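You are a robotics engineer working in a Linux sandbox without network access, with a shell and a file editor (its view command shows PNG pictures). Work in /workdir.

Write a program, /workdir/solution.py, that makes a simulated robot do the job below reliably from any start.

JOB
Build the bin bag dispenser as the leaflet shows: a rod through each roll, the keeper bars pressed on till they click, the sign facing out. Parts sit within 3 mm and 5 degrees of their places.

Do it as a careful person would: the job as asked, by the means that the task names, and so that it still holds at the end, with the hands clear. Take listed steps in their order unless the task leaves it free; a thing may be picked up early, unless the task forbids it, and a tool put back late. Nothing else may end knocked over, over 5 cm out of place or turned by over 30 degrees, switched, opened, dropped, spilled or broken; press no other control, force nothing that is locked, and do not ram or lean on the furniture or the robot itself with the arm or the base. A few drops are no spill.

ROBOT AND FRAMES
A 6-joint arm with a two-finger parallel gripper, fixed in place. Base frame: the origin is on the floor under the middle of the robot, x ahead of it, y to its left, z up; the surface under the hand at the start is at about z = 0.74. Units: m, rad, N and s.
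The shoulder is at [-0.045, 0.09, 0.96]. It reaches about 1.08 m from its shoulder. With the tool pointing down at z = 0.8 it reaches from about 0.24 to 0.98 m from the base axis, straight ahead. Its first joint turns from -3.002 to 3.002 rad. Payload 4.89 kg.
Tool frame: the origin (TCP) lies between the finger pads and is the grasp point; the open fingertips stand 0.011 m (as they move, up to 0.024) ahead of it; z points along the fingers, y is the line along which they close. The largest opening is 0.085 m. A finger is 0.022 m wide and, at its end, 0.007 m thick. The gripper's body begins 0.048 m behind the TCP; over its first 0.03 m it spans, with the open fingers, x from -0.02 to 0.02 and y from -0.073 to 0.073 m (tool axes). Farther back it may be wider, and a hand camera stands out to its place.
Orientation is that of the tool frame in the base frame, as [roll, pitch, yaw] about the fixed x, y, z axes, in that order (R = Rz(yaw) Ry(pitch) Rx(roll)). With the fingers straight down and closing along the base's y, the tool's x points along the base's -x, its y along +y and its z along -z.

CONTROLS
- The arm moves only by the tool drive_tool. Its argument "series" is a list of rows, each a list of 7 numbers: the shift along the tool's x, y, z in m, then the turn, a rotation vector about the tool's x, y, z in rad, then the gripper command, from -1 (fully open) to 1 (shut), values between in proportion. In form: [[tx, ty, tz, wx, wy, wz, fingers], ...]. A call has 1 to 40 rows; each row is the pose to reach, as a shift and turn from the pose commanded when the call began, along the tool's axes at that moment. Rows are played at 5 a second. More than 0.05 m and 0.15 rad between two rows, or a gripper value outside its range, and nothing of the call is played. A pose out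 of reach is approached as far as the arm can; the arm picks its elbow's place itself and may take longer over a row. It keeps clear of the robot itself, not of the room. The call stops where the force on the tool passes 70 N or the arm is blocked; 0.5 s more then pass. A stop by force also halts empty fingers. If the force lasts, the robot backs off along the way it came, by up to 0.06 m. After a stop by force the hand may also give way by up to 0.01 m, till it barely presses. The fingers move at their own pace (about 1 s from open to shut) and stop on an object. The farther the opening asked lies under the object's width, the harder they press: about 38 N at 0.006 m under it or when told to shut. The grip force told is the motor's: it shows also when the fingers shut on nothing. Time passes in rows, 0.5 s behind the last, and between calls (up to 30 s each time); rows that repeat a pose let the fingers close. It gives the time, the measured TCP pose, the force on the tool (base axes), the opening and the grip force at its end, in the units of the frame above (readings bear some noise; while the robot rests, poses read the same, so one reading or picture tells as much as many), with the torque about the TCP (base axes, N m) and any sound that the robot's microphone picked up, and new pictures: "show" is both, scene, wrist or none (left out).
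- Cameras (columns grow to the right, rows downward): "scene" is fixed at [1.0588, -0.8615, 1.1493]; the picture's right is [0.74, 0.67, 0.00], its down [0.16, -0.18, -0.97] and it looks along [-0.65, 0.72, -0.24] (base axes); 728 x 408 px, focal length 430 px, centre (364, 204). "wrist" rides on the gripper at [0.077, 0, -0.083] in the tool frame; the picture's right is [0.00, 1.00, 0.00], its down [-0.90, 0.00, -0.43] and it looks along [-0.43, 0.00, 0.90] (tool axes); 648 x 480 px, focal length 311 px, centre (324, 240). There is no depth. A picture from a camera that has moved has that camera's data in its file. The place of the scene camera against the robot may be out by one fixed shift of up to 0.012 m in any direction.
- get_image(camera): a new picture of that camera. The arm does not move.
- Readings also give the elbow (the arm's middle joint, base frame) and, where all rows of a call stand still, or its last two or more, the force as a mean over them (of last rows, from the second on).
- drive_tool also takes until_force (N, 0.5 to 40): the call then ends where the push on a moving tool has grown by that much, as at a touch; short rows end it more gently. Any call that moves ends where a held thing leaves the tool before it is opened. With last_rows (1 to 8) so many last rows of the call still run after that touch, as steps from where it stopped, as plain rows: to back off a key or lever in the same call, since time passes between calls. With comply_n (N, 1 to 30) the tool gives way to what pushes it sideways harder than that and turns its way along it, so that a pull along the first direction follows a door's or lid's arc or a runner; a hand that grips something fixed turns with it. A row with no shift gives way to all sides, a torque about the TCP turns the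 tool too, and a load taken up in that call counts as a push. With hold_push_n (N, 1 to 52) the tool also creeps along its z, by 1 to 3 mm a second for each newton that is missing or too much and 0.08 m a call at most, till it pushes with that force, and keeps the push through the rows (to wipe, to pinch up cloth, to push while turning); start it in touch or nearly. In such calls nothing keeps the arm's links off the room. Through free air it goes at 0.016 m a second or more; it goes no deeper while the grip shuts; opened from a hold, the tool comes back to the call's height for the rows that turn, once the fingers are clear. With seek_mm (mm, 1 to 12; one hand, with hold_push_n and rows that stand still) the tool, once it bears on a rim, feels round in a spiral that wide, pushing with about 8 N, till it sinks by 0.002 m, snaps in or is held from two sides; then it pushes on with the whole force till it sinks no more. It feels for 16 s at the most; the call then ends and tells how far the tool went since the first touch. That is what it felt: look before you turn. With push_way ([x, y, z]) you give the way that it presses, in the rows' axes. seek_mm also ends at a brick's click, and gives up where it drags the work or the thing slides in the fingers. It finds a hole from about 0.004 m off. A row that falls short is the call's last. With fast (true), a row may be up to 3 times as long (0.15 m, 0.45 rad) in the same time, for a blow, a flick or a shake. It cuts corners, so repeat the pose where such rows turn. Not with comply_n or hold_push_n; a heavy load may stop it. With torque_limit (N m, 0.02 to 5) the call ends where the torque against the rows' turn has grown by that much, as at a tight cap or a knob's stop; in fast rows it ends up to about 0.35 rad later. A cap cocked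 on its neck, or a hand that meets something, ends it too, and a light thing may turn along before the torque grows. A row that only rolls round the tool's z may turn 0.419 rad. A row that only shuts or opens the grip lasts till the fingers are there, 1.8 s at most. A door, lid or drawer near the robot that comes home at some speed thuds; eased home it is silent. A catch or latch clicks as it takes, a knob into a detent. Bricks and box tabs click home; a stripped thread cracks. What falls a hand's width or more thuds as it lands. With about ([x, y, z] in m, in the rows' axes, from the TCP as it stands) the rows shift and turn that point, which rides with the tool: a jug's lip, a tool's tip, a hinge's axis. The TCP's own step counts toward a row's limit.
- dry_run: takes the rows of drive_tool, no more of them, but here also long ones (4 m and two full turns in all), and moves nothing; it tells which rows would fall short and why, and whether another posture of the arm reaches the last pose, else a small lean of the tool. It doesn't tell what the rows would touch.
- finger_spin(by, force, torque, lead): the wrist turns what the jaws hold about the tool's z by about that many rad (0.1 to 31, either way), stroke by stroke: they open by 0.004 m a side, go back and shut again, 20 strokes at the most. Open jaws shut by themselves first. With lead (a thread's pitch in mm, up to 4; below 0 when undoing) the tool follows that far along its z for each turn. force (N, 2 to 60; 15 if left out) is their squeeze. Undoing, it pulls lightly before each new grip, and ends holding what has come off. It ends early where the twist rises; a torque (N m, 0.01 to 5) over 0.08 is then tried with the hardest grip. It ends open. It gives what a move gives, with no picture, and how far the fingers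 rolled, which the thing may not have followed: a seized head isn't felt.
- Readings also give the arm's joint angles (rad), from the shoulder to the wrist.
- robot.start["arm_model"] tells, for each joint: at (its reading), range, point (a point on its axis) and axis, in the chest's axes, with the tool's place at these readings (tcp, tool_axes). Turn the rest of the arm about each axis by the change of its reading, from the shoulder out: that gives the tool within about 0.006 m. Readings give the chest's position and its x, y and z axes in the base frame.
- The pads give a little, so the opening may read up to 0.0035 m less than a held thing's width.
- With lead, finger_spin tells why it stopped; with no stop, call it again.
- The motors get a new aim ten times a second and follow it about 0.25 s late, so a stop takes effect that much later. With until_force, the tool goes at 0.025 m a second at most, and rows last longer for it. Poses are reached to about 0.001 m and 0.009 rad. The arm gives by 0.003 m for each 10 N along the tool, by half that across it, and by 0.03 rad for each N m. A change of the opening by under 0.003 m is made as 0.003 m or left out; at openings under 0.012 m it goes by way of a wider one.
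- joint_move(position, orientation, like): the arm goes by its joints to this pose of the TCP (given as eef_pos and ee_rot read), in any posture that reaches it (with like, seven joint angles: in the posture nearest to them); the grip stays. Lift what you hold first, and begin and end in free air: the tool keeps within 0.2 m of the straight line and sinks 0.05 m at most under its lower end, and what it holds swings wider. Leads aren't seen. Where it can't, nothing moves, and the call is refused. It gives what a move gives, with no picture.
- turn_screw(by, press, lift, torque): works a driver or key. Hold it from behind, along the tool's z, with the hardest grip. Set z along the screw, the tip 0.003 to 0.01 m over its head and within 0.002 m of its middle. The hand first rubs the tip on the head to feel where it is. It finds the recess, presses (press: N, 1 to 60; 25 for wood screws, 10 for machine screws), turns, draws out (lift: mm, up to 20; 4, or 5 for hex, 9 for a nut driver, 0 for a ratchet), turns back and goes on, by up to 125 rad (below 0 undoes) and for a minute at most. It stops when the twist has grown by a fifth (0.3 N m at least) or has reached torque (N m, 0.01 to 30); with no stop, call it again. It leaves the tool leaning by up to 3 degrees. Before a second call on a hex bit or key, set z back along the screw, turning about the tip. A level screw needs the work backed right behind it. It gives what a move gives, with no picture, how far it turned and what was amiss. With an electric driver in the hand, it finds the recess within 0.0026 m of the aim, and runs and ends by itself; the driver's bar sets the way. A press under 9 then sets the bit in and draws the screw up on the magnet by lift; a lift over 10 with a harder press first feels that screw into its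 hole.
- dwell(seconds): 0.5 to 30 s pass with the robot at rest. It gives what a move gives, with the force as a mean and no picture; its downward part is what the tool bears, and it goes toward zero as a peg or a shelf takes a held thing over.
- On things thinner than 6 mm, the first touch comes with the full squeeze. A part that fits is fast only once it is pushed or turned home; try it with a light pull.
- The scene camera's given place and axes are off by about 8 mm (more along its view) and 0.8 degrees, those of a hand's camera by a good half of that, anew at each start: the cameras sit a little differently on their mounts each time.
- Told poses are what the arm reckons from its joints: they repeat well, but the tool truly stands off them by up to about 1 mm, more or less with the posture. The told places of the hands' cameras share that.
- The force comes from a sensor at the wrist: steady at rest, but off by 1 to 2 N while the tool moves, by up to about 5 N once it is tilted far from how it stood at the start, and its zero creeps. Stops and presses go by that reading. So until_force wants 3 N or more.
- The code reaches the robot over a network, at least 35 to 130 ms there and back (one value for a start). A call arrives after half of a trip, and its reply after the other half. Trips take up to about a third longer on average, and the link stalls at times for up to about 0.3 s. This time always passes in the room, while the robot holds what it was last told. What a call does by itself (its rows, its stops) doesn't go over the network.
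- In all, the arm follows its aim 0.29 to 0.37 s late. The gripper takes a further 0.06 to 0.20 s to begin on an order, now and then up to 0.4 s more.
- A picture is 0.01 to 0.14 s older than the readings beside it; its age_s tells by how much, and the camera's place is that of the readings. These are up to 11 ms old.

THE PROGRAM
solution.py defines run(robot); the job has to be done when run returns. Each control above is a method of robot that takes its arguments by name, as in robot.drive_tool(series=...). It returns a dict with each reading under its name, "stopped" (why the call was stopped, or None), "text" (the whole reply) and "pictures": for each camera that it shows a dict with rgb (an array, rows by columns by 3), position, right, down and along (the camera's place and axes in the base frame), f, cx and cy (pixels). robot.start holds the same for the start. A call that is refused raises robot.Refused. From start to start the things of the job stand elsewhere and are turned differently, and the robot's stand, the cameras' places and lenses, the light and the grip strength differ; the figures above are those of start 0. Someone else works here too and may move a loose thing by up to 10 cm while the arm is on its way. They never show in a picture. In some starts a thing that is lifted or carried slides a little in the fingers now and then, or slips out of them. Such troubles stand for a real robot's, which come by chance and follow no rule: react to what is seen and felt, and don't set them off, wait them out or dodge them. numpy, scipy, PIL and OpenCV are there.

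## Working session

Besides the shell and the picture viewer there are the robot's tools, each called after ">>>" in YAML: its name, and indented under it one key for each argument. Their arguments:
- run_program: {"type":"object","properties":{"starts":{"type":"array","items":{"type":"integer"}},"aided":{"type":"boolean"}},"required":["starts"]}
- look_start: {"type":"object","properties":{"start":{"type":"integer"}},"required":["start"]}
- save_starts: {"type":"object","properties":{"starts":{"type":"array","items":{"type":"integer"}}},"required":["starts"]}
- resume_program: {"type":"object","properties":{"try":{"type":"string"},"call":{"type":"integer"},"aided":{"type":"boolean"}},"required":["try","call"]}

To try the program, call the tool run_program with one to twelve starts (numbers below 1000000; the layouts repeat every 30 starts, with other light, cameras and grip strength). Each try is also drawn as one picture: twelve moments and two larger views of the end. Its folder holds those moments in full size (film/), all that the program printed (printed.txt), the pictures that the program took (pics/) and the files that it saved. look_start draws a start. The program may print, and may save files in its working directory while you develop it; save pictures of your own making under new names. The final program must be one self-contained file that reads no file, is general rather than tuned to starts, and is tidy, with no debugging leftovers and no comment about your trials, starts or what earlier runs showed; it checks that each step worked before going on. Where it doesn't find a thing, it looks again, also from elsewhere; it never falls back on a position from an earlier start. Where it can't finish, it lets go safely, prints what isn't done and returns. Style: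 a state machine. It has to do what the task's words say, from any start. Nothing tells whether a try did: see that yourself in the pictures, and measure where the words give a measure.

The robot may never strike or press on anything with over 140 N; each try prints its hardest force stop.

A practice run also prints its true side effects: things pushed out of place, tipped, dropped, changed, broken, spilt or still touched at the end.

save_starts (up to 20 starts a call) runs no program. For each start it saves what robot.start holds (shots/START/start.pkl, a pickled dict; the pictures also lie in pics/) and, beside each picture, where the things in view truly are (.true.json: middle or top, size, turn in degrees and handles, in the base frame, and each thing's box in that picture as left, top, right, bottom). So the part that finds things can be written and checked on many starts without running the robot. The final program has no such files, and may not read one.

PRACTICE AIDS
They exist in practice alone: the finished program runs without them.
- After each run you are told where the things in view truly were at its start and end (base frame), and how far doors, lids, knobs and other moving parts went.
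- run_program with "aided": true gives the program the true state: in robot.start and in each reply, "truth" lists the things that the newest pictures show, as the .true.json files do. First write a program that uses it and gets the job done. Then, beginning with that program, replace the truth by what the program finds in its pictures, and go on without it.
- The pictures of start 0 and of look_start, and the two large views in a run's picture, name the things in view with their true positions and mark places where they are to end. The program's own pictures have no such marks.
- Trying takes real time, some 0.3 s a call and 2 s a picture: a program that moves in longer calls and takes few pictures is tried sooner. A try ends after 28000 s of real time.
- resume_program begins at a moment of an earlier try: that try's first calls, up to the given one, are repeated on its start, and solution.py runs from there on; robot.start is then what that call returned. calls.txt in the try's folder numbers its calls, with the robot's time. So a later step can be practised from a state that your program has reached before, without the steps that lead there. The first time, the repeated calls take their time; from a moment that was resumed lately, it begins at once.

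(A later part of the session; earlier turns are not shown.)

```bash
cd /workdir; ls; wc -l src/*.py; cat src/g_job.py
```

```text
__pycache__
dev
pics
runs
shots
solution.py
src
start0
v
   95 src/a_geom.py
  260 src/b_shapes.py
  354 src/c_vision.py
  156 src/d_arm.py
  139 src/e_bench.py
  140 src/f_pilot.py
  552 src/g_job.py
 1696 total


# ---------------------------------------------------------------- handling parts

Grip = namedtuple("Grip", "pose opening")

BOTH_WAYS = (1, -1)
HOVER = 0.06


def turned_round(pose, way):
    return pose @ flat(0, 0, 0, 0 if way > 0 else math.pi)


def tilted(pose, tilt):
    return pose @ Pose(R=turn((0, tilt, 0)))


class Worker:
    """Finds, takes, carries and lets go of parts."""

    def __init__(self, robot):
        self.bench = Bench()
        self.pilot = Pilot(robot, self.bench)
        self.arm = self.pilot.arm

    def scan(self, azimuths):
        """Pictures of the table from two rings of places round the robot."""
        shots = []
        for ring, (radius, rise, lean) in enumerate(((0.54, 0.45, -0.15), (0.74, 0.42, 0.3))):
            for azimuth in np.radians(azimuths[::-1] if ring else azimuths):
                pose = Pose(level(azimuth) * radius + UP * (TABLE_Z + rise), hand_axes(azimuth, lean))
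                self.pilot.travel(self.pilot.kinematics.drawn_in(pose), None if self.pilot.load else Arm.FULL_OPENING)
                shots.append((self.arm.picture(), self.arm.opening))
        return shots

    def views(self, shots):
        return [View(picture, opening, self.pilot.camera) for picture, opening in shots]

    def seek(self, thing):
        """Looks for a thing on the table round its last place, then everywhere."""
        bench, views = self.bench, []
        for pose in self.pilot.viewpoints(thing, 0.48, heading_of(thing.centre))[:3]:
            views.append(self.pilot.look_from(pose))
            if bench.find(views, thing, thing.centre, 0.2):
                return
        if not bench.find(self.views(self.scan(FAN)), thing, FAN_MIDDLE, FAN_REACH):
            raise Setback(f"the {thing.name} is nowhere to be seen")

    def notice_moves(self, view):
        """Follows up things that the view shows to have been moved; tells whether there were any."""
        gone = self.bench.gone(view)
        for thing in gone:
            thing.lost = True
        for thing in gone:
            self.seek(thing)
        return bool(gone)

    def locate(self, part, heading=None, distance=0.34):
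        """Looks at a part from above and takes its place from the picture, which it returns."""
        bench, root = self.bench, self.bench.root(part)
        for attempt in range(4):
            if root.lost:
                self.seek(root)
            poses = self.pilot.viewpoints(part, distance, heading_of(part.centre) if heading is None else heading)
            if not poses:
                break
            view = self.pilot.look_from(poses[attempt // 2 % len(poses)])
            if self.notice_moves(view):
                continue
            if bench.confirm([view], root):
                if part is root or bench.confirm([view], part):
                    return view
            elif bench.find([view], root, root.centre, 0.12) and bench.confirm([view], part):
                return view
        raise Setback(f"the {part.name} is not where it was")

    def choose_grip(self, part, grips, onward):
        """The grip that is easiest both to take and, by `onward(part in hand)`, to go on with."""
        def trouble(grip):
            poses = [grip.pose, raised(grip.pose, 0.015), raised(grip.pose, 0.03)]
            own = self.pilot.trouble(poses, grip.opening, self.bench.group(part))
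            return own + onward(grip.pose.inv() @ part.pose) if own < math.inf else own

        _, grip = cheapest(grips, trouble)
        if grip is None:
            raise Setback(f"there is no room to take the {part.name}")
        return grip

    def above(self, pose, height):
        return self.pilot.kinematics.drawn_in(raised(pose, height))

    def take(self, part, grip, lift=HOVER):
        """Comes down on a part that has been located, shuts the fingers on it and lifts it."""
        bench, arm = self.bench, self.arm
        on_part = part.pose.inv() @ grip.pose
        self.pilot.travel(self.above(grip.pose, HOVER), grip.opening)
        view, before = self.pilot.look(), part.centre
        in_sight = bench.confirm_as_one(view, bench.root(part))
        seen = evidence([view], bench.scene, part, slack=4.0)
        if not in_sight or seen.sides < 0.4 or seen.colour < 0.5 or np.linalg.norm(part.centre - before) > 0.008:
            raise Setback(f"the {part.name} is not under the hand")
        goal = grip.pose.moved((part.pose @ on_part).p - grip.pose.p) if part.round else part.pose @ on_part
        arm.move(raised(goal, 0.03))
        if not arm.feel(goal, 7):
            raise Setback(f"the fingers met something on the way down to the {part.name}")
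        arm.grip(0.0)
        if not self.holds(part):
            raise Setback(f"the fingers did not shut on the {part.name}")
        self.pilot.track()
        part.put_on(bench.hand)
        part.local = self.squared(part)
        if lift:
            arm.move(raised(goal, 0.03), 0.012, rest=0)
            arm.move(self.above(goal, lift))
            self.measure_load(self.pilot.look())

    @staticmethod
    def squared(part):
        """The pose of a part in the hand once the pads have lined it up between them."""
        R, middle = part.local.R, part.shape.middle
        grip_point = vec(middle[0], part.local.inv().p[1], middle[2])
        for axis in [1] if part.round else np.argsort(np.abs(R[1]))[:2]:
            R = turn(np.cross(R[:, axis], unit(R[:, axis] * (1, 0, 1)))) @ R
        return Pose((part.local @ grip_point) * (1, 0, 1) - R @ grip_point, R)

    def holds(self, part):
        return -0.0036 < self.arm.opening - part.width < 0.003

    def measure_load(self, view):
        """Takes from the view how the held part sits in the fingers."""
        bench, part = self.bench, self.pilot.load
        if not self.holds(part):
            raise Setback(f"the {part.name} has slipped out")
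        if not bench.confirm_held(view, part):
            raise Setback(f"the {part.name} sits askew in the fingers")

    def choose_place(self, in_hand, places, opening, ignore):
        """Of (cost, pose) pairs for a held part, the one that is easiest for the hand, with its trouble."""
        def trouble(place):
            tool = place @ in_hand.inv()
            return self.pilot.trouble([tool, raised(tool, 0.015), raised(tool, 0.035)], opening, ignore)

        return cheapest(places, trouble)

    def bring(self, holder, places, opening, heights):
        """Brings the held part over its place on the holder, looking at both from each of the heights.

        `places` gives the (cost, pose) pairs to choose from. Returns the tool pose that puts the part there.
        """
        bench, part = self.bench, self.pilot.load
        root = bench.root(holder)
        for _ in range(3):
            _, place = self.choose_place(part.local, places(), opening, bench.group(part))
            if place is None:
                raise Setback(f"there is no room to put the {part.name} down")
            on_holder = holder.pose.inv() @ place
            for height in heights:
                self.pilot.travel(self.above(holder.pose @ on_holder @ part.local.inv(), height))
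                view, before = self.pilot.look(), holder.centre
                self.measure_load(view)
                if not bench.confirm_as_one(view, root) or np.linalg.norm(holder.centre - before) > 0.01:
                    self.locate(root)
                    break
            else:
                return holder.pose @ on_holder @ part.local.inv()
        raise Setback(f"the {holder.name} cannot be made out under the {part.name}")

    def let_go(self, carrier, opening, pose=None):
        """Opens the fingers and draws them clear; the part is then on the carrier."""
        self.pilot.track()
        self.pilot.load.put_on(carrier, pose)
        self.arm.grip(opening)
        self.withdraw()

    def withdraw(self):
        here = self.arm.aim
        self.arm.move(raised(here, 0.03), 0.012, rest=0)
        self.arm.move(self.above(here, HOVER), rest=0)
        self.pilot.track()


# ---------------------------------------------------------------- the job

FAN, WIDE_FAN = (5, 30, 55, 80), (-70, -45, -20, 5, 30, 55, 80, 105, 130)
FAN_MIDDLE, FAN_REACH = (0.42, 0.45), 0.62


class State(Enum):
    SURVEY = "find the parts"
    PLATE = "stand a side plate in its channel"
    LAY = "lay a roll in the rack"
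    THREAD = "thread a rod into the roll"
    CENTRE = "push the rod through the roll"
    HANG = "hang the roll in its notches"
    KEEPER = "press a keeper bar on"
    SIGN = "stand the sign in its slot"
    INSPECT = "check the dispenser"
    RECOVER = "let go and look again"
    END = "end"


class Job(Worker):
    """The state machine. Each state does one step, checks it, and returns the state that follows."""

    ATTEMPTS = 5

    def __init__(self, robot):
        super().__init__(robot)
        self.done = set()
        self.surveyed = False

    def run(self):
        handlers = {State.SURVEY: self.survey, State.PLATE: self.fit_plate, State.LAY: self.lay_roll,
                    State.THREAD: self.thread_rod, State.CENTRE: self.centre_rod, State.HANG: self.hang_roll,
                    State.KEEPER: self.press_keeper, State.SIGN: self.fit_sign, State.INSPECT: self.inspect,
                    State.RECOVER: self.recover}
        visits, state = Counter(), self.next_state()
        while state is not State.END:
            step = state, len(self.done)
            visits[step] += 1
            if visits[step] > self.ATTEMPTS * (3 if state is State.RECOVER else 1):
                break
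            try:
                state = handlers[state]()
            except (Setback, self.arm.robot.Refused) as setback:
                print(f"Setback while trying to {state.value}: {setback}")
                state = State.RECOVER
        self.finish()

    def next_state(self):
        """The leaflet's first step that is not done."""
        bench = self.bench
        if not self.surveyed:
            return State.SURVEY
        if self.first_open(bench.plates):
            return State.PLATE
        if roll := self.first_open(bench.rolls):
            rod = self.rod_in(roll)
            if rod is None:
                return State.THREAD if roll.carrier is bench.rack else State.LAY
            return State.HANG if abs(rod.local.p[1]) < 0.004 else State.CENTRE
        if self.first_open(bench.keepers):
            return State.KEEPER
        return State.INSPECT if bench.sign in self.done else State.SIGN

    def first_open(self, parts):
        return next((part for part in parts if part not in self.done), None)

    def rod_in(self, roll):
        return next((rod for rod in self.bench.rods if rod.carrier is roll), None)

    # ------------------------------------------------------------ survey

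    def survey(self):
        bench, pilot = self.bench, self.pilot
        for azimuths, middle, reach in ((FAN, FAN_MIDDLE, FAN_REACH), (WIDE_FAN, (0.15, 0.0), 1.0)):
            shots = self.scan(azimuths)
            pilot.camera.learn_grey([picture for picture, _ in shots])
            views = self.views(shots)
            if bench.find(views, bench.base, middle, reach, slack=3.0):
                shots += self.calibrate(views)
                views = self.views(shots)
                for thing in bench.parts:
                    if thing.lost:
                        bench.find(views, thing, middle, reach)
                bench.calibrate(views, WIDE[1:], View.of_fingers(shots, pilot.camera))
            if not any(thing.lost for thing in bench.parts if thing is not bench.leaflet):
                self.surveyed = True
                return self.next_state()
        raise Setback("not seen: " + ", ".join(thing.name for thing in bench.parts if thing.lost))

    def calibrate(self, views):
        """Finds how the camera sits on its mount from pictures of the base from several sides."""
        bench, pilot, shots = self.bench, self.pilot, []
        centre = bench.base.centre
        for swing, distance, lean in ((1.5, 0.40, 0.0), (0.0, 0.38, 0.25), (-1.5, 0.40, -0.25), (-2.5, 0.42, -0.1)):
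            pose = pilot.aimed_at(centre, distance, heading_of(centre) + swing, lean)
            pose = pose.at_height(max(pose.p[2], TABLE_Z + 0.3))
            pilot.travel(pilot.kinematics.drawn_in(pose))
            shots.append((self.arm.picture(), self.arm.opening))
        close = self.views(shots)
        bench.calibrate(views, WIDE)
        bench.calibrate(views + close, (14, 11) + WIDE)
        if not all(bench.borne_out([view], bench.base) for view in close):
            pilot.camera.error = Pose()
            raise Setback("the pictures of the base do not agree")
        pilot.camera.mask_margin = 3
        return shots

    # ------------------------------------------------------------ side plates, keeper bars and the sign

    def edge_grips(self, part, aside, depth):
        """Grips from above on a flat part, `aside` from its middle so that the camera is over its end."""
        top = part.pose @ Pose((0, 0, part.shape.hi[2]))
        return [(3 * abs(lean), Grip(straddle(top, -way * aside, depth - 0.008 * abs(lean), part.width, way, lean),
                                     part.width + 0.016))
                for way, lean in product(BOTH_WAYS, (0, 0.15, -0.15, 0.3, -0.3))]

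    def insert(self, part, holder, places, grips, entry, force):
        """Takes a flat part and pushes it down into or onto its holder, which it enters by `entry`."""
        arm, opening = self.arm, part.width + 0.01
        grip = self.choose_grip(part, grips, lambda in_hand: self.choose_place(in_hand, places(), opening, [part])[0])
        self.take(part, grip)
        heights = (entry + 0.1, entry + 0.012)
        for nudge in (0, 0, 0.0015, -0.0015):
            goal = self.bring(holder, places, opening, heights)
            place, goal = goal @ part.local, goal.moved(nudge * part.pose.R[:, 1])
            arm.move(raised(goal, entry + 0.004))
            arm.feel(raised(goal, -0.004 - 0.0003 * force), force)
            self.measure_load(self.pilot.look())
            ends = vec(0, 1, 0) * [[part.shape.lo[1]], [part.shape.hi[1]]]
            if (place.inv() @ part.pose @ ends)[:, 2].max() < 0.55 * entry:
                self.let_go(holder, opening, place)
                return
            arm.move(raised(arm.aim, entry), 0.008)
            heights = heights[-1:]
        raise Setback(f"the {part.name} does not go home")

    def seated(self, part, places, view):
        """Tells whether the view shows the part in the nearest of its places; if so, notes it as done."""
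        seen = part.pose
        part.pose = min((place for _, place in places), key=lambda place: sum(distances(place, seen)))
        proof = evidence([view], self.bench.scene, part, slack=2.0)
        if distances(seen, part.pose)[0] < 0.002 and proof.sides > 0.6 and proof.ends > 0.4 and proof.colour > 0.6:
            self.done.add(part)
        return part in self.done

    def fit_plate(self):
        bench, plate = self.bench, self.first_open(self.bench.plates)
        taken = [np.sign(p.local.p[0]) for p in bench.plates if p in self.done]

        def places():
            return [(0, turned_round(bench.base.pose @ flat(side * CHANNEL_X, 0, FLOOR), way))
                    for side, way in product(BOTH_WAYS, BOTH_WAYS) if side not in taken]

        self.locate(plate)
        self.insert(plate, bench.base, places, self.edge_grips(plate, 0.036, 0.022), CHANNEL_TOP - FLOOR, 14)
        view = self.locate(plate, self.pilot.heading)
        if not self.seated(plate, places(), view):
            raise Setback("the side plate is not down in its channel")
        return self.next_state()

    def press_keeper(self):
        bench, keeper = self.bench, self.first_open(self.bench.keepers)
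        plate = next(p for p in bench.plates if not any(k.carrier is p for k in bench.keepers if k in self.done))

        def places():
            top = plate.pose @ (0, 0, PLATE_H - KEEPER_SKIRT)
            return [(0, turned_round(Pose(top, upright(plate.pose).R), way)) for way in BOTH_WAYS]

        self.locate(plate, bench.base.pose.yaw + math.pi / 2)
        self.locate(keeper)
        heard = len(self.arm.sounds)
        self.insert(keeper, plate, places, self.edge_grips(keeper, 0.036, 0.0115), KEEPER_SKIRT, 30)
        if not any("snap" in sound or "click" in sound for sound in self.arm.sounds[heard:]):
            raise Setback("the keeper bar did not click")
        view = self.locate(keeper, self.pilot.heading)
        if not self.seated(keeper, places(), view):
            raise Setback("the keeper bar is not down on its plate")
        return self.next_state()

    def fit_sign(self):
        bench, sign = self.bench, self.bench.sign

        def places():
            return [(0, bench.base.pose @ flat(0, SIGN_SLOT_Y, FLOOR, math.pi / 2))]

        self.locate(sign, sign.pose.yaw)
        self.insert(sign, bench.base, places, self.edge_grips(sign, 0.0, 0.010), SIGN_SLOT_TOP - FLOOR, 12)
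        view = self.locate(sign, bench.base.pose.yaw + math.pi / 2)
        if not self.seated(sign, places(), view):
            raise Setback("the sign is not down in its slot")
        return self.next_state()

    # ------------------------------------------------------------ rolls and rods

    def roll_grips(self, roll, opening, depth):
        """Slanting grips near the top of a standing roll, or grips from above on a lying one."""
        if abs(roll.pose.R[2, 1]) < 0.7:
            return [(3 * abs(lean), Grip(straddle(upright(roll.pose), 0, depth, roll.width, way, lean), opening))
                    for way, lean in product(BOTH_WAYS, (0, 0.2, -0.2, 0.4, -0.4))]
        frame = Pose(roll.centre, STANDING.R)
        return [(3 * abs(lean - 0.72) + 0.3 * (way < 0) + 40 * (0.032 - below),
                 Grip(straddle(frame, below - ROLL_HALF, 0.014, roll.width, way, way * lean, tilt), opening))
                for way, lean, below, tilt in product(BOTH_WAYS, (0.6, 0.72, 0.85, 1.0), (0.032, 0.022),
                                                      np.radians(np.arange(0, 360, 10)))]

    @staticmethod
    def towards_hand(in_hand):
        """A round part's pose in the hand, turned about its own axis so that its z axis is on the hand's side."""
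        return upright(in_hand, -UP)

    def lay_roll(self):
        bench, arm, roll = self.bench, self.arm, self.first_open(self.bench.rolls)

        def places():
            return [(2 * abs(tilt) + 30 * abs(shift),
                     turned_round(tilted(bench.rack.pose @ Pose((-RACK_PITCH / 2, shift, CRADLE_Z)), tilt), way))
                    for way, tilt, shift in product(BOTH_WAYS, (0, 0.25, -0.25, 0.5, -0.5), (0, 0.02, -0.02))]

        @lru_cache(None)
        def onward(key):
            in_hand = Pose(key[:3], np.reshape(key[3:], (3, 3)))
            return self.choose_place(in_hand, places(), 0.062, [roll])[0]

        def key_of(in_hand):
            pose = self.towards_hand(in_hand)
            return tuple(np.r_[pose.p, pose.R.ravel()].round(3) + 0.0)

        self.locate(roll, distance=0.4)
        self.take(roll, self.choose_grip(roll, self.roll_grips(roll, 0.07, 0.012), lambda p: onward(key_of(p))))
        roll.local = self.towards_hand(roll.local)
        goal = self.bring(bench.rack, places, 0.062, (0.14,))
        self.pilot.travel(self.above(goal, 0.035))
        arm.feel(raised(goal, -0.006), 4.5)
        self.pilot.track()
        lying = bench.rack.pose.inv() @ roll.pose
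        self.let_go(bench.rack, 0.062, bench.rack.pose @ flat(-RACK_PITCH / 2, lying.p[1], CRADLE_Z))
        self.locate(roll)
        return self.next_state()

    def choose_stroke(self, roll, in_hand, ignore):
        """The side and tilt from which the held rod goes best into the roll.

        Returns the trouble and a frame in the roll's mouth whose y axis points into the bore.
        """
        def trouble(mouth):
            poses = [mouth @ Pose((0, depth - ROD_HALF, 0)) @ in_hand.inv() for depth in (-0.012, 0.06, 0.11, 0.135)]
            return self.pilot.trouble(poses + [raised(poses[0], 0.03), raised(poses[-1], 0.03)], 0.02, ignore)

        return cheapest([(1.5 * abs(tilt), tilted(turned_round(upright(roll.pose), way), tilt) @ Pose((0, -ROLL_HALF, 0)))
                         for way, tilt in product(BOTH_WAYS, np.radians(np.arange(-50, 51, 10)))], trouble)

    def thread_rod(self):
        bench, arm, roll = self.bench, self.arm, self.first_open(self.bench.rolls)
        rods = [rod for rod in bench.rods if rod.carrier not in bench.rolls]
        self.locate(bench.root(rods[0]))
        leans = [(self.choose_stroke(roll, straddle(Pose(), -0.036, 0.008, 2 * ROD_R, 1, lean).inv(), [roll])[0]
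                  + 5 * (0.52 - lean), lean) for lean in (0.52, 0.44)]
        lean = min(leans)[1]

        def grips(rod):
            return [(2 * abs(tilt) + 250 * (0.01 - depth),
                     Grip(straddle(upright(rod.pose), -way * 0.036, depth, rod.width, way, lean, tilt), 0.022))
                    for way, depth, tilt in product(BOTH_WAYS, (0.01, 0.008, 0.006), (0, 0.12, -0.12, 0.35, -0.35, 0.6, -0.6))]

        def trouble(choice):
            rod, grip = choice
            return self.pilot.trouble([grip.pose, raised(grip.pose, 0.03), raised(grip.pose, HOVER)], grip.opening, [rod])

        _, choice = cheapest([(cost, (rod, grip)) for rod in rods for cost, grip in grips(rod)], trouble)
        if choice is None:
            raise Setback("there is no room to take a rod")
        rod = choice[0]
        self.take(*choice)
        rod.local = self.towards_hand(turned_round(rod.local, -rod.local.R[0, 1]))

        self.locate(roll)
        _, mouth = self.choose_stroke(roll, rod.local, [roll, rod])
        if mouth is None:
            raise Setback("there is no room to thread the rod")
        on_roll = roll.pose.inv() @ mouth

        def inside(depth):
            return roll.pose @ on_roll @ Pose((0, depth - ROD_HALF, 0)) @ rod.local.inv()

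        self.pilot.travel(inside(-0.02))
        for depth in (-0.012, -0.008):
            arm.move(inside(depth))
            view = self.pilot.look()
            self.measure_load(view)
            fit([view], bench.scene, [bench.freedom(rod), Freedom(roll, (0.002, 0, 0.002, 0, 0, 0), upright(roll.pose))])
        arm.move(inside(-0.005))
        arm.feel(inside(0.03), 6)
        before = roll.centre
        fit([self.pilot.look()], bench.scene, [Freedom(roll, (0, 0.02, 0, 0, 0, 0))], WIDE)
        if np.linalg.norm(roll.centre - before) > 0.012:
            raise Setback("the rod missed the bore")
        roll.pose = Pose(before, roll.pose.R)
        arm.feel(inside(0.135), 8)
        self.pilot.track()
        depth = (roll.pose.inv() @ rod.centre)[1]
        self.let_go(roll, 0.022, upright(roll.pose) @ Pose((0, depth, -ROLL_SAG)))
        return self.next_state()

    def centre_rod(self):
        bench, arm, roll = self.bench, self.arm, self.first_open(self.bench.rolls)
        rod = self.rod_in(roll)
        self.locate(rod)
        offset = rod.local.p[1]
        tail = upright(turned_round(Pose(rod.centre, roll.pose.R), -offset))

        def onward(in_hand):
            end = Pose(rod.centre - offset * roll.pose.R[:, 1], rod.pose.R) @ in_hand.inv()
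            return self.pilot.trouble([end, raised(end, 0.03)], 0.022, [rod])

        grips = [(2 * abs(tilt) + 2 * abs(lean) + (way < 0),
                  Grip(straddle(tail, 0.014 - ROD_HALF, 0.008, rod.width, way, lean, tilt), 0.026))
                 for way, lean, tilt in product(BOTH_WAYS, (0, 0.25, -0.25), (0, 0.3, -0.3, 0.6, -0.6))]
        self.take(rod, self.choose_grip(rod, grips, onward), lift=0)
        offset = (roll.pose.inv() @ rod.centre)[1]
        arm.move(arm.aim.moved(UP * 0.0025), rest=0)
        arm.feel(arm.aim.moved(-offset * roll.pose.R[:, 1]), 8)
        self.pilot.track()
        self.let_go(roll, 0.022, upright(roll.pose) @ Pose((0, (roll.pose.inv() @ rod.centre)[1], -ROLL_SAG)))
        self.locate(rod)
        return self.next_state()

    def hang_roll(self):
        bench, arm, roll = self.bench, self.arm, self.first_open(self.bench.rolls)
        rod, notch = self.rod_in(roll), NOTCH_PITCH * (1 - bench.rolls.index(roll))

        def places():
            return [(0, turned_round(bench.base.pose @ flat(0, notch, ROD_Z, math.pi / 2), way)) for way in BOTH_WAYS]

        def onward(in_hand):
            return self.choose_place(self.towards_hand(in_hand), places(), 0.058, [roll, rod])[0]

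        roll.pose, rod.pose = upright(roll.pose), rod.pose
        self.take(roll, self.choose_grip(roll, self.roll_grips(roll, 0.062, 0.009), onward))
        clear = FLOOR + PLATE_H + ROD_R + ROLL_SAG - ROD_Z
        goal = self.bring(bench.base, places, 0.058, (clear + 0.1, clear + 0.04))
        rod_centred = goal.moved(-rod.local.p[1] * (goal @ roll.local).R[:, 1])
        arm.move(raised(rod_centred, clear + 0.005))
        if not arm.feel(raised(rod_centred, -0.0005), 5):
            raise Setback("the rod does not go into its notches")
        arm.move(raised(goal, -0.0005))
        arm.feel(raised(goal, -ROLL_SAG), 4)
        place = goal @ roll.local
        self.let_go(bench.base, 0.058, place.moved(-UP * ROLL_SAG))
        rod.pose = place
        self.locate(rod, self.pilot.heading)
        if max(abs((place.inv() @ part.centre)[1]) for part in (roll, rod)) < 0.002:
            self.done.add(roll)
        return self.next_state()

    # ------------------------------------------------------------ checking, recovering and ending

    def inspect(self):
        self.locate(self.bench.base)
        return State.END

    def recover(self):
        return State.END

    def finish(self):
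        print("done:", [part.name for part in self.done])


def run(robot):
    Job(robot).run()
```

```bash
cd /workdir; dev/lg 16_1 315; echo -----; dev/lg 16_5 108
```

```text
  load#318 keeper bar 100/100/67 [-36.4, 0.7, 22.5] pitch -0.5 slope 0.4 err [-0.8, 0.7, -0.8] tilt 0
  load#320 keeper bar 100/100/94 [-36.0, 0.1, 27.6] pitch 3.1 slope -3.6 err [-0.6, 1.1, -6.0] tilt 1
  one#320 base True [0.78, 0.8, 0.81, 618.0] err [0.3, 0.9, 0.7] tilt 0
  load#322 keeper bar 97/100/96 [-35.7, 0.1, 27.9] pitch 3.6 slope -0.6 err [0.2, 0.8, -5.9] tilt 3
  one#322 base True [0.72, 0.77, 0.84, 349.0] err [0.2, 0.9, 0.7] tilt 0
    .324 t=640.8 7r 30 [0.6161, 0.4478, 0.8371] F[-4.0, -1.9, 19.7] o=0.016
  load#325 keeper bar 93/73/95 [-35.4, -0.1, 27.1] pitch 3.1 slope 0.4 err [0.6, 0.7, -3.8] tilt 1
!! the keeper bar did not click
-----
    .108 t=213.7 27r 8 [0.5919, 0.2136, 0.7962] F[0.4, -0.6, -1.2] o=0.0118
== CENTRE 111 t 217.4 cpu 65
  seen#113 plate rack True 62/100/82 err [0.3, -1.3, -0.0] tilt 0
  seen#113 rod True 55/40/96 err [2.7, -1.3, -1.2] tilt 90
  one#115 plate rack False [0.18, 0.58, 0.82, 231.0] err [0.3, -1.2, -0.0] tilt 0
!! the rod is not under the hand
```

```bash
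cd /workdir; cat src/a_geom.py src/b_shapes.py
```

```text
import math
from collections import Counter, namedtuple
from enum import Enum
from functools import lru_cache
from itertools import product

import cv2
import numpy as np
from scipy.ndimage import distance_transform_edt
from scipy.spatial.transform import Rotation

UP = np.array([0.0, 0.0, 1.0])
EYE = np.eye(3)
rad = math.radians


# ---------------------------------------------------------------- geometry

def vec(*values):
    return np.array(values, float)


def unit(v):
    return np.asarray(v, float) / np.linalg.norm(v)


def level(heading):
    return vec(math.cos(heading), math.sin(heading), 0.0)


def heading_of(v):
    return math.atan2(v[1], v[0])


def wrap(angle):
    return (angle + math.pi) % (2 * math.pi) - math.pi


def turn(rotvec):
    return cv2.Rodrigues(np.asarray(rotvec, float))[0]


def rotvec_of(R):
    return Rotation.from_matrix(R).as_rotvec()


class Pose:
    """A rigid transform; `a @ b` chains two of them (keeping the axes square) or maps points."""

    def __init__(self, p=(0, 0, 0), R=EYE):
        self.p, self.R = np.array(p, float), np.array(R, float)

    def __matmul__(self, other):
        if isinstance(other, Pose):
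            R = self.R @ other.R
            return Pose(self.p + self.R @ other.p, R @ (1.5 * EYE - 0.5 * R.T @ R))
        return np.asarray(other, float) @ self.R.T + self.p

    def inv(self):
        return Pose(-self.R.T @ self.p, self.R.T)

    def moved(self, shift):
        return Pose(self.p + shift, self.R)

    def at_height(self, z):
        return Pose((self.p[0], self.p[1], z), self.R)

    @property
    def yaw(self):
        return heading_of(self.R[:, 0])


def flat(x, y, z, yaw=0.0):
    return Pose((x, y, z), turn(UP * yaw))


def upright(pose, up=UP):
    """The pose turned about its y axis till its z axis is as near to `up` as can be."""
    y = pose.R[:, 1]
    x = unit(np.cross(y, up))
    return Pose(pose.p, np.column_stack([x, y, np.cross(x, y)]))


def hand_axes(heading, lean=0.0):
    """Tool axes with the fingers down, leaning towards `heading`, the camera behind them."""
    ahead = level(heading)
    z = ahead * math.sin(lean) - UP * math.cos(lean)
    x = -ahead * math.cos(lean) - UP * math.sin(lean)
    return np.column_stack([x, np.cross(z, x), z])


def tips_ahead(opening):
    """How far the fingertips stand ahead of the TCP at this opening."""
    return math.sqrt(0.0575 ** 2 - (opening / 2 - 0.0057) ** 2) - 0.033


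# ---------------------------------------------------------------- what the parts look like

NOTHING, PALE, SLATE, WOOD, ORANGE, STEEL, WHITE, BLUE, GREEN, BLACK, BORE, BOARD, PRINT = range(13)

# Typical colour of each paint, with the table's grey at 1.
COLOURS = np.array([[1.0, 1.0, 1.0], [1.0, 1.0, 1.0], [0.42, 0.48, 0.55], [0.80, 0.55, 0.28],
                    [1.30, 0.62, 0.28], [1.05, 1.05, 1.05], [1.35, 1.35, 1.30], [0.20, 0.50, 1.00],
                    [0.32, 0.78, 0.30], [0.16, 0.16, 0.17], [0.15, 0.09, 0.05], [1.45, 1.45, 1.42],
                    [1.0, 1.0, 1.0]])

TABLE_Z = 0.74
FLOOR = 0.008            # thickness of the base
CHANNEL_X = 0.095        # the side plates stand this far from the base's middle
CHANNEL_TOP = 0.024
SIGN_SLOT_Y = -0.124
SIGN_SLOT_TOP = 0.018
PLATE_H = 0.066
NOTCH_PITCH = 0.072
NOTCH_FLOOR = 0.042
SIGN_H = 0.036
KEEPER_H = 0.0165
KEEPER_SKIRT = 0.008     # how far a keeper bar sinks over its plate
ROD_R, ROD_HALF = 0.006, 0.118
ROLL_R, ROLL_HALF, BORE_R = 0.0256, 0.082, 0.0105
RACK_FLOOR, RACK_PITCH, RIB_TOP = 0.006, 0.045, 0.020
CRADLE_Z = 0.0418        # height of the axis of a roll that lies between two ribs of the rack
REST_PITCH, REST_ROD_Z = 0.040, 0.020
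ROD_Z = FLOOR + NOTCH_FLOOR + ROD_R
ROLL_SAG = BORE_R - ROD_R


class Solid:
    """A convex outline (anticlockwise, in the two axes after `axis`) drawn out along `axis`, and scaled at its ends."""

    def __init__(self, outline, axis, lo, hi, paint, scales=(1, 1)):
        low, high = (np.roll(np.column_stack([np.full(len(outline), float(end)), np.multiply(outline, scale)]), axis, 1)
                     for end, scale in zip((lo, hi), scales))
        normals, along = np.cross(np.roll(low, -1, axis=0) - low, high - low), EYE[axis]
        normals /= np.linalg.norm(normals, axis=1, keepdims=True)
        self.paint = paint
        self.corners = np.vstack([low, high])
        self.normals = np.vstack([normals, along, -along])
        self.offsets = np.r_[(normals * low).sum(1), hi, -lo]
        self.edges = []
        for i, normal in enumerate(normals):
            j = (i + 1) % len(normals)
            self.edges += [(low[i], low[j], normal, -along), (high[i], high[j], normal, along),
                           (low[i], high[i], normals[i - 1], normal)]

    def entry(self, origin, rays):
        """Distance along each ray at which it enters (infinite where it misses), and the normal there."""
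        rate = rays @ self.normals.T
        rate[np.abs(rate) < 1e-12] = 1e-12
        t = (self.offsets - origin @ self.normals.T) / rate
        entries = np.where(rate < 0, t, -np.inf)
        enter, leave = entries.max(1), np.where(rate > 0, t, np.inf).min(1)
        return np.where((enter < leave) & (enter > 0), enter, np.inf), self.normals[entries.argmax(1)]

    def gap(self, points):
        return (points @ self.normals.T - self.offsets).max(1)


def box(x, y, z, paint):
    (x0, x1), (y0, y1) = sorted(x), sorted(y)
    return Solid([(x0, y0), (x1, y0), (x1, y1), (x0, y1)], 2, *z, paint)


def barrel(radius, lo, hi, paint, sides, axis=1, scales=(1, 1)):
    angles = 2 * np.pi * (np.arange(sides) + 0.5) / sides
    return Solid(radius * np.column_stack([np.cos(angles), np.sin(angles)]), axis, lo, hi, paint, scales)


def chamfered(radius, half, length, end_radius, paint, sides):
    scale = end_radius / radius
    return [barrel(radius, *span(half - length), paint, sides),
            barrel(radius, -half, length - half, paint, sides, scales=(scale, 1)),
            barrel(radius, half - length, half, paint, sides, scales=(1, scale))]


def span(half, middle=0.0):
    return middle - half, middle + half


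class Shape:
    """Solids, with sample points along their edges. Long parts lie along their y axis."""

    def __init__(self, solids):
        self.solids = solids
        self.corners = np.vstack([s.corners for s in solids])
        self.lo, self.hi = self.corners.min(0), self.corners.max(0)
        self.middle = (self.lo + self.hi) / 2
        self.radius = np.linalg.norm(self.corners - self.middle, axis=1).max()
        rows = []
        for solid in solids:
            for a, b, face1, face2 in solid.edges:
                length = np.linalg.norm(b - a)
                if length < 0.0017:
                    continue
                count = 1 if length < 0.0035 else max(3, int(length / (0.003 if length < 0.04 else 0.006)))
                trim = min(0.0012 / length, 0.3)
                for s in trim + (1 - 2 * trim) * (np.arange(count) + 0.5) / count:
                    rows.append(np.r_[a + s * (b - a), (b - a) / length, face1, face2, solid.paint])
        rows = np.array(rows)
        self.points, self.tangents, self.face1, self.face2 = (rows[:, i:i + 3] for i in (0, 3, 6, 9))
        self.paints = rows[:, 12].astype(int)
        self.probes = np.vstack([self.corners, self.points, [s.corners.mean(0) for s in solids]])

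    def gap(self, points, limit):
        """How near the points come to this shape, as far as that is under `limit`."""
        points = points[((points > self.lo - limit) & (points < self.hi + limit)).all(1)]
        return min(limit, *(s.gap(points).min() for s in self.solids)) if len(points) else limit


def base_shape():
    solids = [box(span(0.112), span(0.124, -0.010), (0, FLOOR), PALE),
              box(span(0.0795), span(0.0063, SIGN_SLOT_Y), (FLOOR, SIGN_SLOT_TOP), SLATE)]
    solids += [box(span(0.0083, x), span(0.1094), (FLOOR, CHANNEL_TOP), SLATE) for x in span(CHANNEL_X)]
    return Shape(solids)


def plate_shape():
    half, foot, bevel, notch = 0.105, 0.002, 0.003, 0.0065
    body = [(foot - half, 0), (half - foot, 0), (half, foot), (half, NOTCH_FLOOR), (-half, NOTCH_FLOOR), (-half, foot)]
    cuts = [-half] + [y + s * notch for y in (-NOTCH_PITCH, 0, NOTCH_PITCH) for s in (-1, 1)] + [half]
    widths = [bevel] + [0.004] * 6 + [bevel]
    teeth = [[(a, NOTCH_FLOOR), (b, NOTCH_FLOOR), (b, PLATE_H - bevel), (b - wb, PLATE_H), (a + wa, PLATE_H),
              (a, PLATE_H - bevel)] for a, b, wa, wb in zip(cuts[::2], cuts[1::2], widths[::2], widths[1::2])]
    return Shape([Solid(outline, 0, *span(0.003), SLATE) for outline in [body] + teeth])


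def sign_shape():
    """The print is on the side towards -x."""
    return Shape([box(span(0.002), span(0.075), (0, SIGN_H), WHITE),
                  box((-0.00205, -0.002), span(0.0725), (0.002, SIGN_H - 0.002), PRINT)])


def rack_shape():
    solids = [box(span(0.063), span(0.085), (0, RACK_FLOOR), WOOD)]
    for x, slot in ((-RACK_PITCH, 0.0034), (0.0, 0.0034), (RACK_PITCH, 0.0024)):
        solids += [box((x + s * slot, x + s * (slot + 0.006)), span(0.06), (RACK_FLOOR, RIB_TOP), WOOD)
                   for s in (-1, 1)]
    return Shape(solids)


def rest_shape():
    solids = [box((0.05 * s, 0.06 * s), span(0.06), (0, 0.006), WOOD) for s in (-1, 1)]
    for y in span(0.066):
        solids.append(box(span(0.06), span(0.006, y), (0, REST_ROD_Z - ROD_R), WOOD))
        solids += [box((a * s, b * s), span(0.006, y), (REST_ROD_Z - ROD_R, 0.022), WOOD)
                   for a, b in ((0.007, 0.033), (0.047, 0.06)) for s in (-1, 1)]
    return Shape(solids)


def roll_shape(paint):
    return Shape(chamfered(ROLL_R, ROLL_HALF, 0.001, ROLL_R - 0.001, paint, 28) +
                 [barrel(0.0124, *span(ROLL_HALF + 1e-4), WOOD, 20), barrel(BORE_R, *span(ROLL_HALF + 2e-4), BORE, 20)])


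def rod_shape():
    return Shape(chamfered(ROD_R + 0.0001, ROD_HALF, 0.003, 0.0046, STEEL, 14))


def keeper_shape():
    return Shape([box(span(0.008), span(0.1095), (0, KEEPER_H), ORANGE)])


def leaflet_shape():
    """A board on a stand; its lower edge runs along x, and it leans back along y."""
    return Shape([Solid([(0, 0.002), (0.003, 0), (0.155, 0.263), (0.152, 0.265)], 0, *span(0.21), BOARD),
                  Solid([(0.01, 0), (0.15, 0), (0.15, 0.245)], 0, *span(0.15), PRINT)])


@lru_cache(None)
def hand_shape(millimetres):
    """Fingers, links, body and camera in the tool frame, at an opening of so many millimetres."""
    tip, inner = tips_ahead(millimetres / 1000), millimetres / 2000
    finger = [(inner, tip), (inner, tip - 0.057), (inner + 0.031, tip - 0.057), (inner + 0.031, tip - 0.047),
              (inner + 0.008, tip)]
    links = [(0.008, -0.095), (0.07, -0.095), (max(0.058, inner + 0.031), -0.065), (inner + 0.031, tip - 0.047),
             (inner + 0.004, tip - 0.04), (0.007, -0.075)]
    solids = []
    for outline, half in ((finger, 0.0115), (links, 0.02)):
        solids.append(Solid(outline, 0, *span(half), PRINT))
        solids.append(Solid([(-y, z) for y, z in reversed(outline)], 0, *span(half), PRINT))
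    solids.append(box(span(0.02), span(0.03), (-0.078, -0.05), PRINT))
    solids.append(barrel(0.042, -0.24, -0.078, PRINT, 12, axis=2))
    solids.append(box((0.04, 0.102), span(0.022), (-0.122, -0.082), PRINT))
    return Shape(solids)


def pads_shape(opening):
    """The dark rubber of the two pads in the tool frame, and the fingers behind it."""
    tip, inner = tips_ahead(opening), opening / 2 + 0.0002
    outline = [(tip - 0.034, -0.011), (tip - 0.004, -0.011), (tip, -0.006), (tip, 0.005), (tip - 0.004, 0.011),
               (tip - 0.034, 0.011)]
    solids = []
    for s in (-1, 1):
        solids += [Solid(outline, 1, *sorted((s * inner, s * (inner + 0.002))), BLACK),
                   Solid(outline, 1, *sorted((s * (inner + 0.002), s * (inner + 0.007))), PRINT),
                   box(span(0.02), (s * (inner - 0.01), s * (inner + 0.01)), (-0.06, tip - 0.034), PRINT)]
    return Shape(solids)


class Part:
    """A thing whose pose is kept relative to the thing that carries it."""

    def __init__(self, name, shape, carrier=None, local=Pose(), width=0.0):
        self.name, self.shape, self.width = name, shape, width
        self.carrier, self.local = carrier, local
        self.lost = False

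    @property
    def pose(self):
        return self.local if self.carrier is None else self.carrier.pose @ self.local

    @pose.setter
    def pose(self, pose):
        self.local = pose if self.carrier is None else self.carrier.pose.inv() @ pose

    @property
    def centre(self):
        return self.pose @ self.shape.middle

    @property
    def known(self):
        return not self.lost and (self.carrier is None or self.carrier.known)

    @property
    def round(self):
        return len(self.shape.solids[0].corners) > 20

    def put_on(self, carrier, pose=None):
        self.carrier, self.pose = carrier, pose or self.pose

    def goes_with(self, other):
        return self is other or (self.carrier is not None and self.carrier.goes_with(other))

    def gap(self, other, limit):
        """How near two parts come, as far as that is under `limit`."""
        there = other.pose.inv() @ self.pose
        if np.linalg.norm(there @ self.shape.middle - other.shape.middle) > self.shape.radius + other.shape.radius + limit:
            return limit
        return min(other.shape.gap(there @ self.shape.probes, limit), self.shape.gap(there.inv() @ other.shape.probes, limit))


def cast(parts, origin, rays):
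    """Distance to, paint of and normal of what each ray meets first."""
    depth, paint, facing = np.full(len(rays), np.inf), np.full(len(rays), NOTHING), np.zeros((len(rays), 3))
    origin = np.broadcast_to(origin, rays.shape)
    for part in parts:
        pose = part.pose
        start, way = pose.inv() @ origin, rays @ pose.R
        near = np.flatnonzero(np.linalg.norm(np.cross(part.shape.middle - start, way), axis=1) < part.shape.radius)
        for solid in part.shape.solids if len(near) else ():
            t, normal = solid.entry(start[near], way[near])
            first = t < depth[near]
            hit = near[first]
            depth[hit], paint[hit], facing[hit] = t[first], solid.paint, normal[first] @ pose.R.T
    return depth, paint, facing
```

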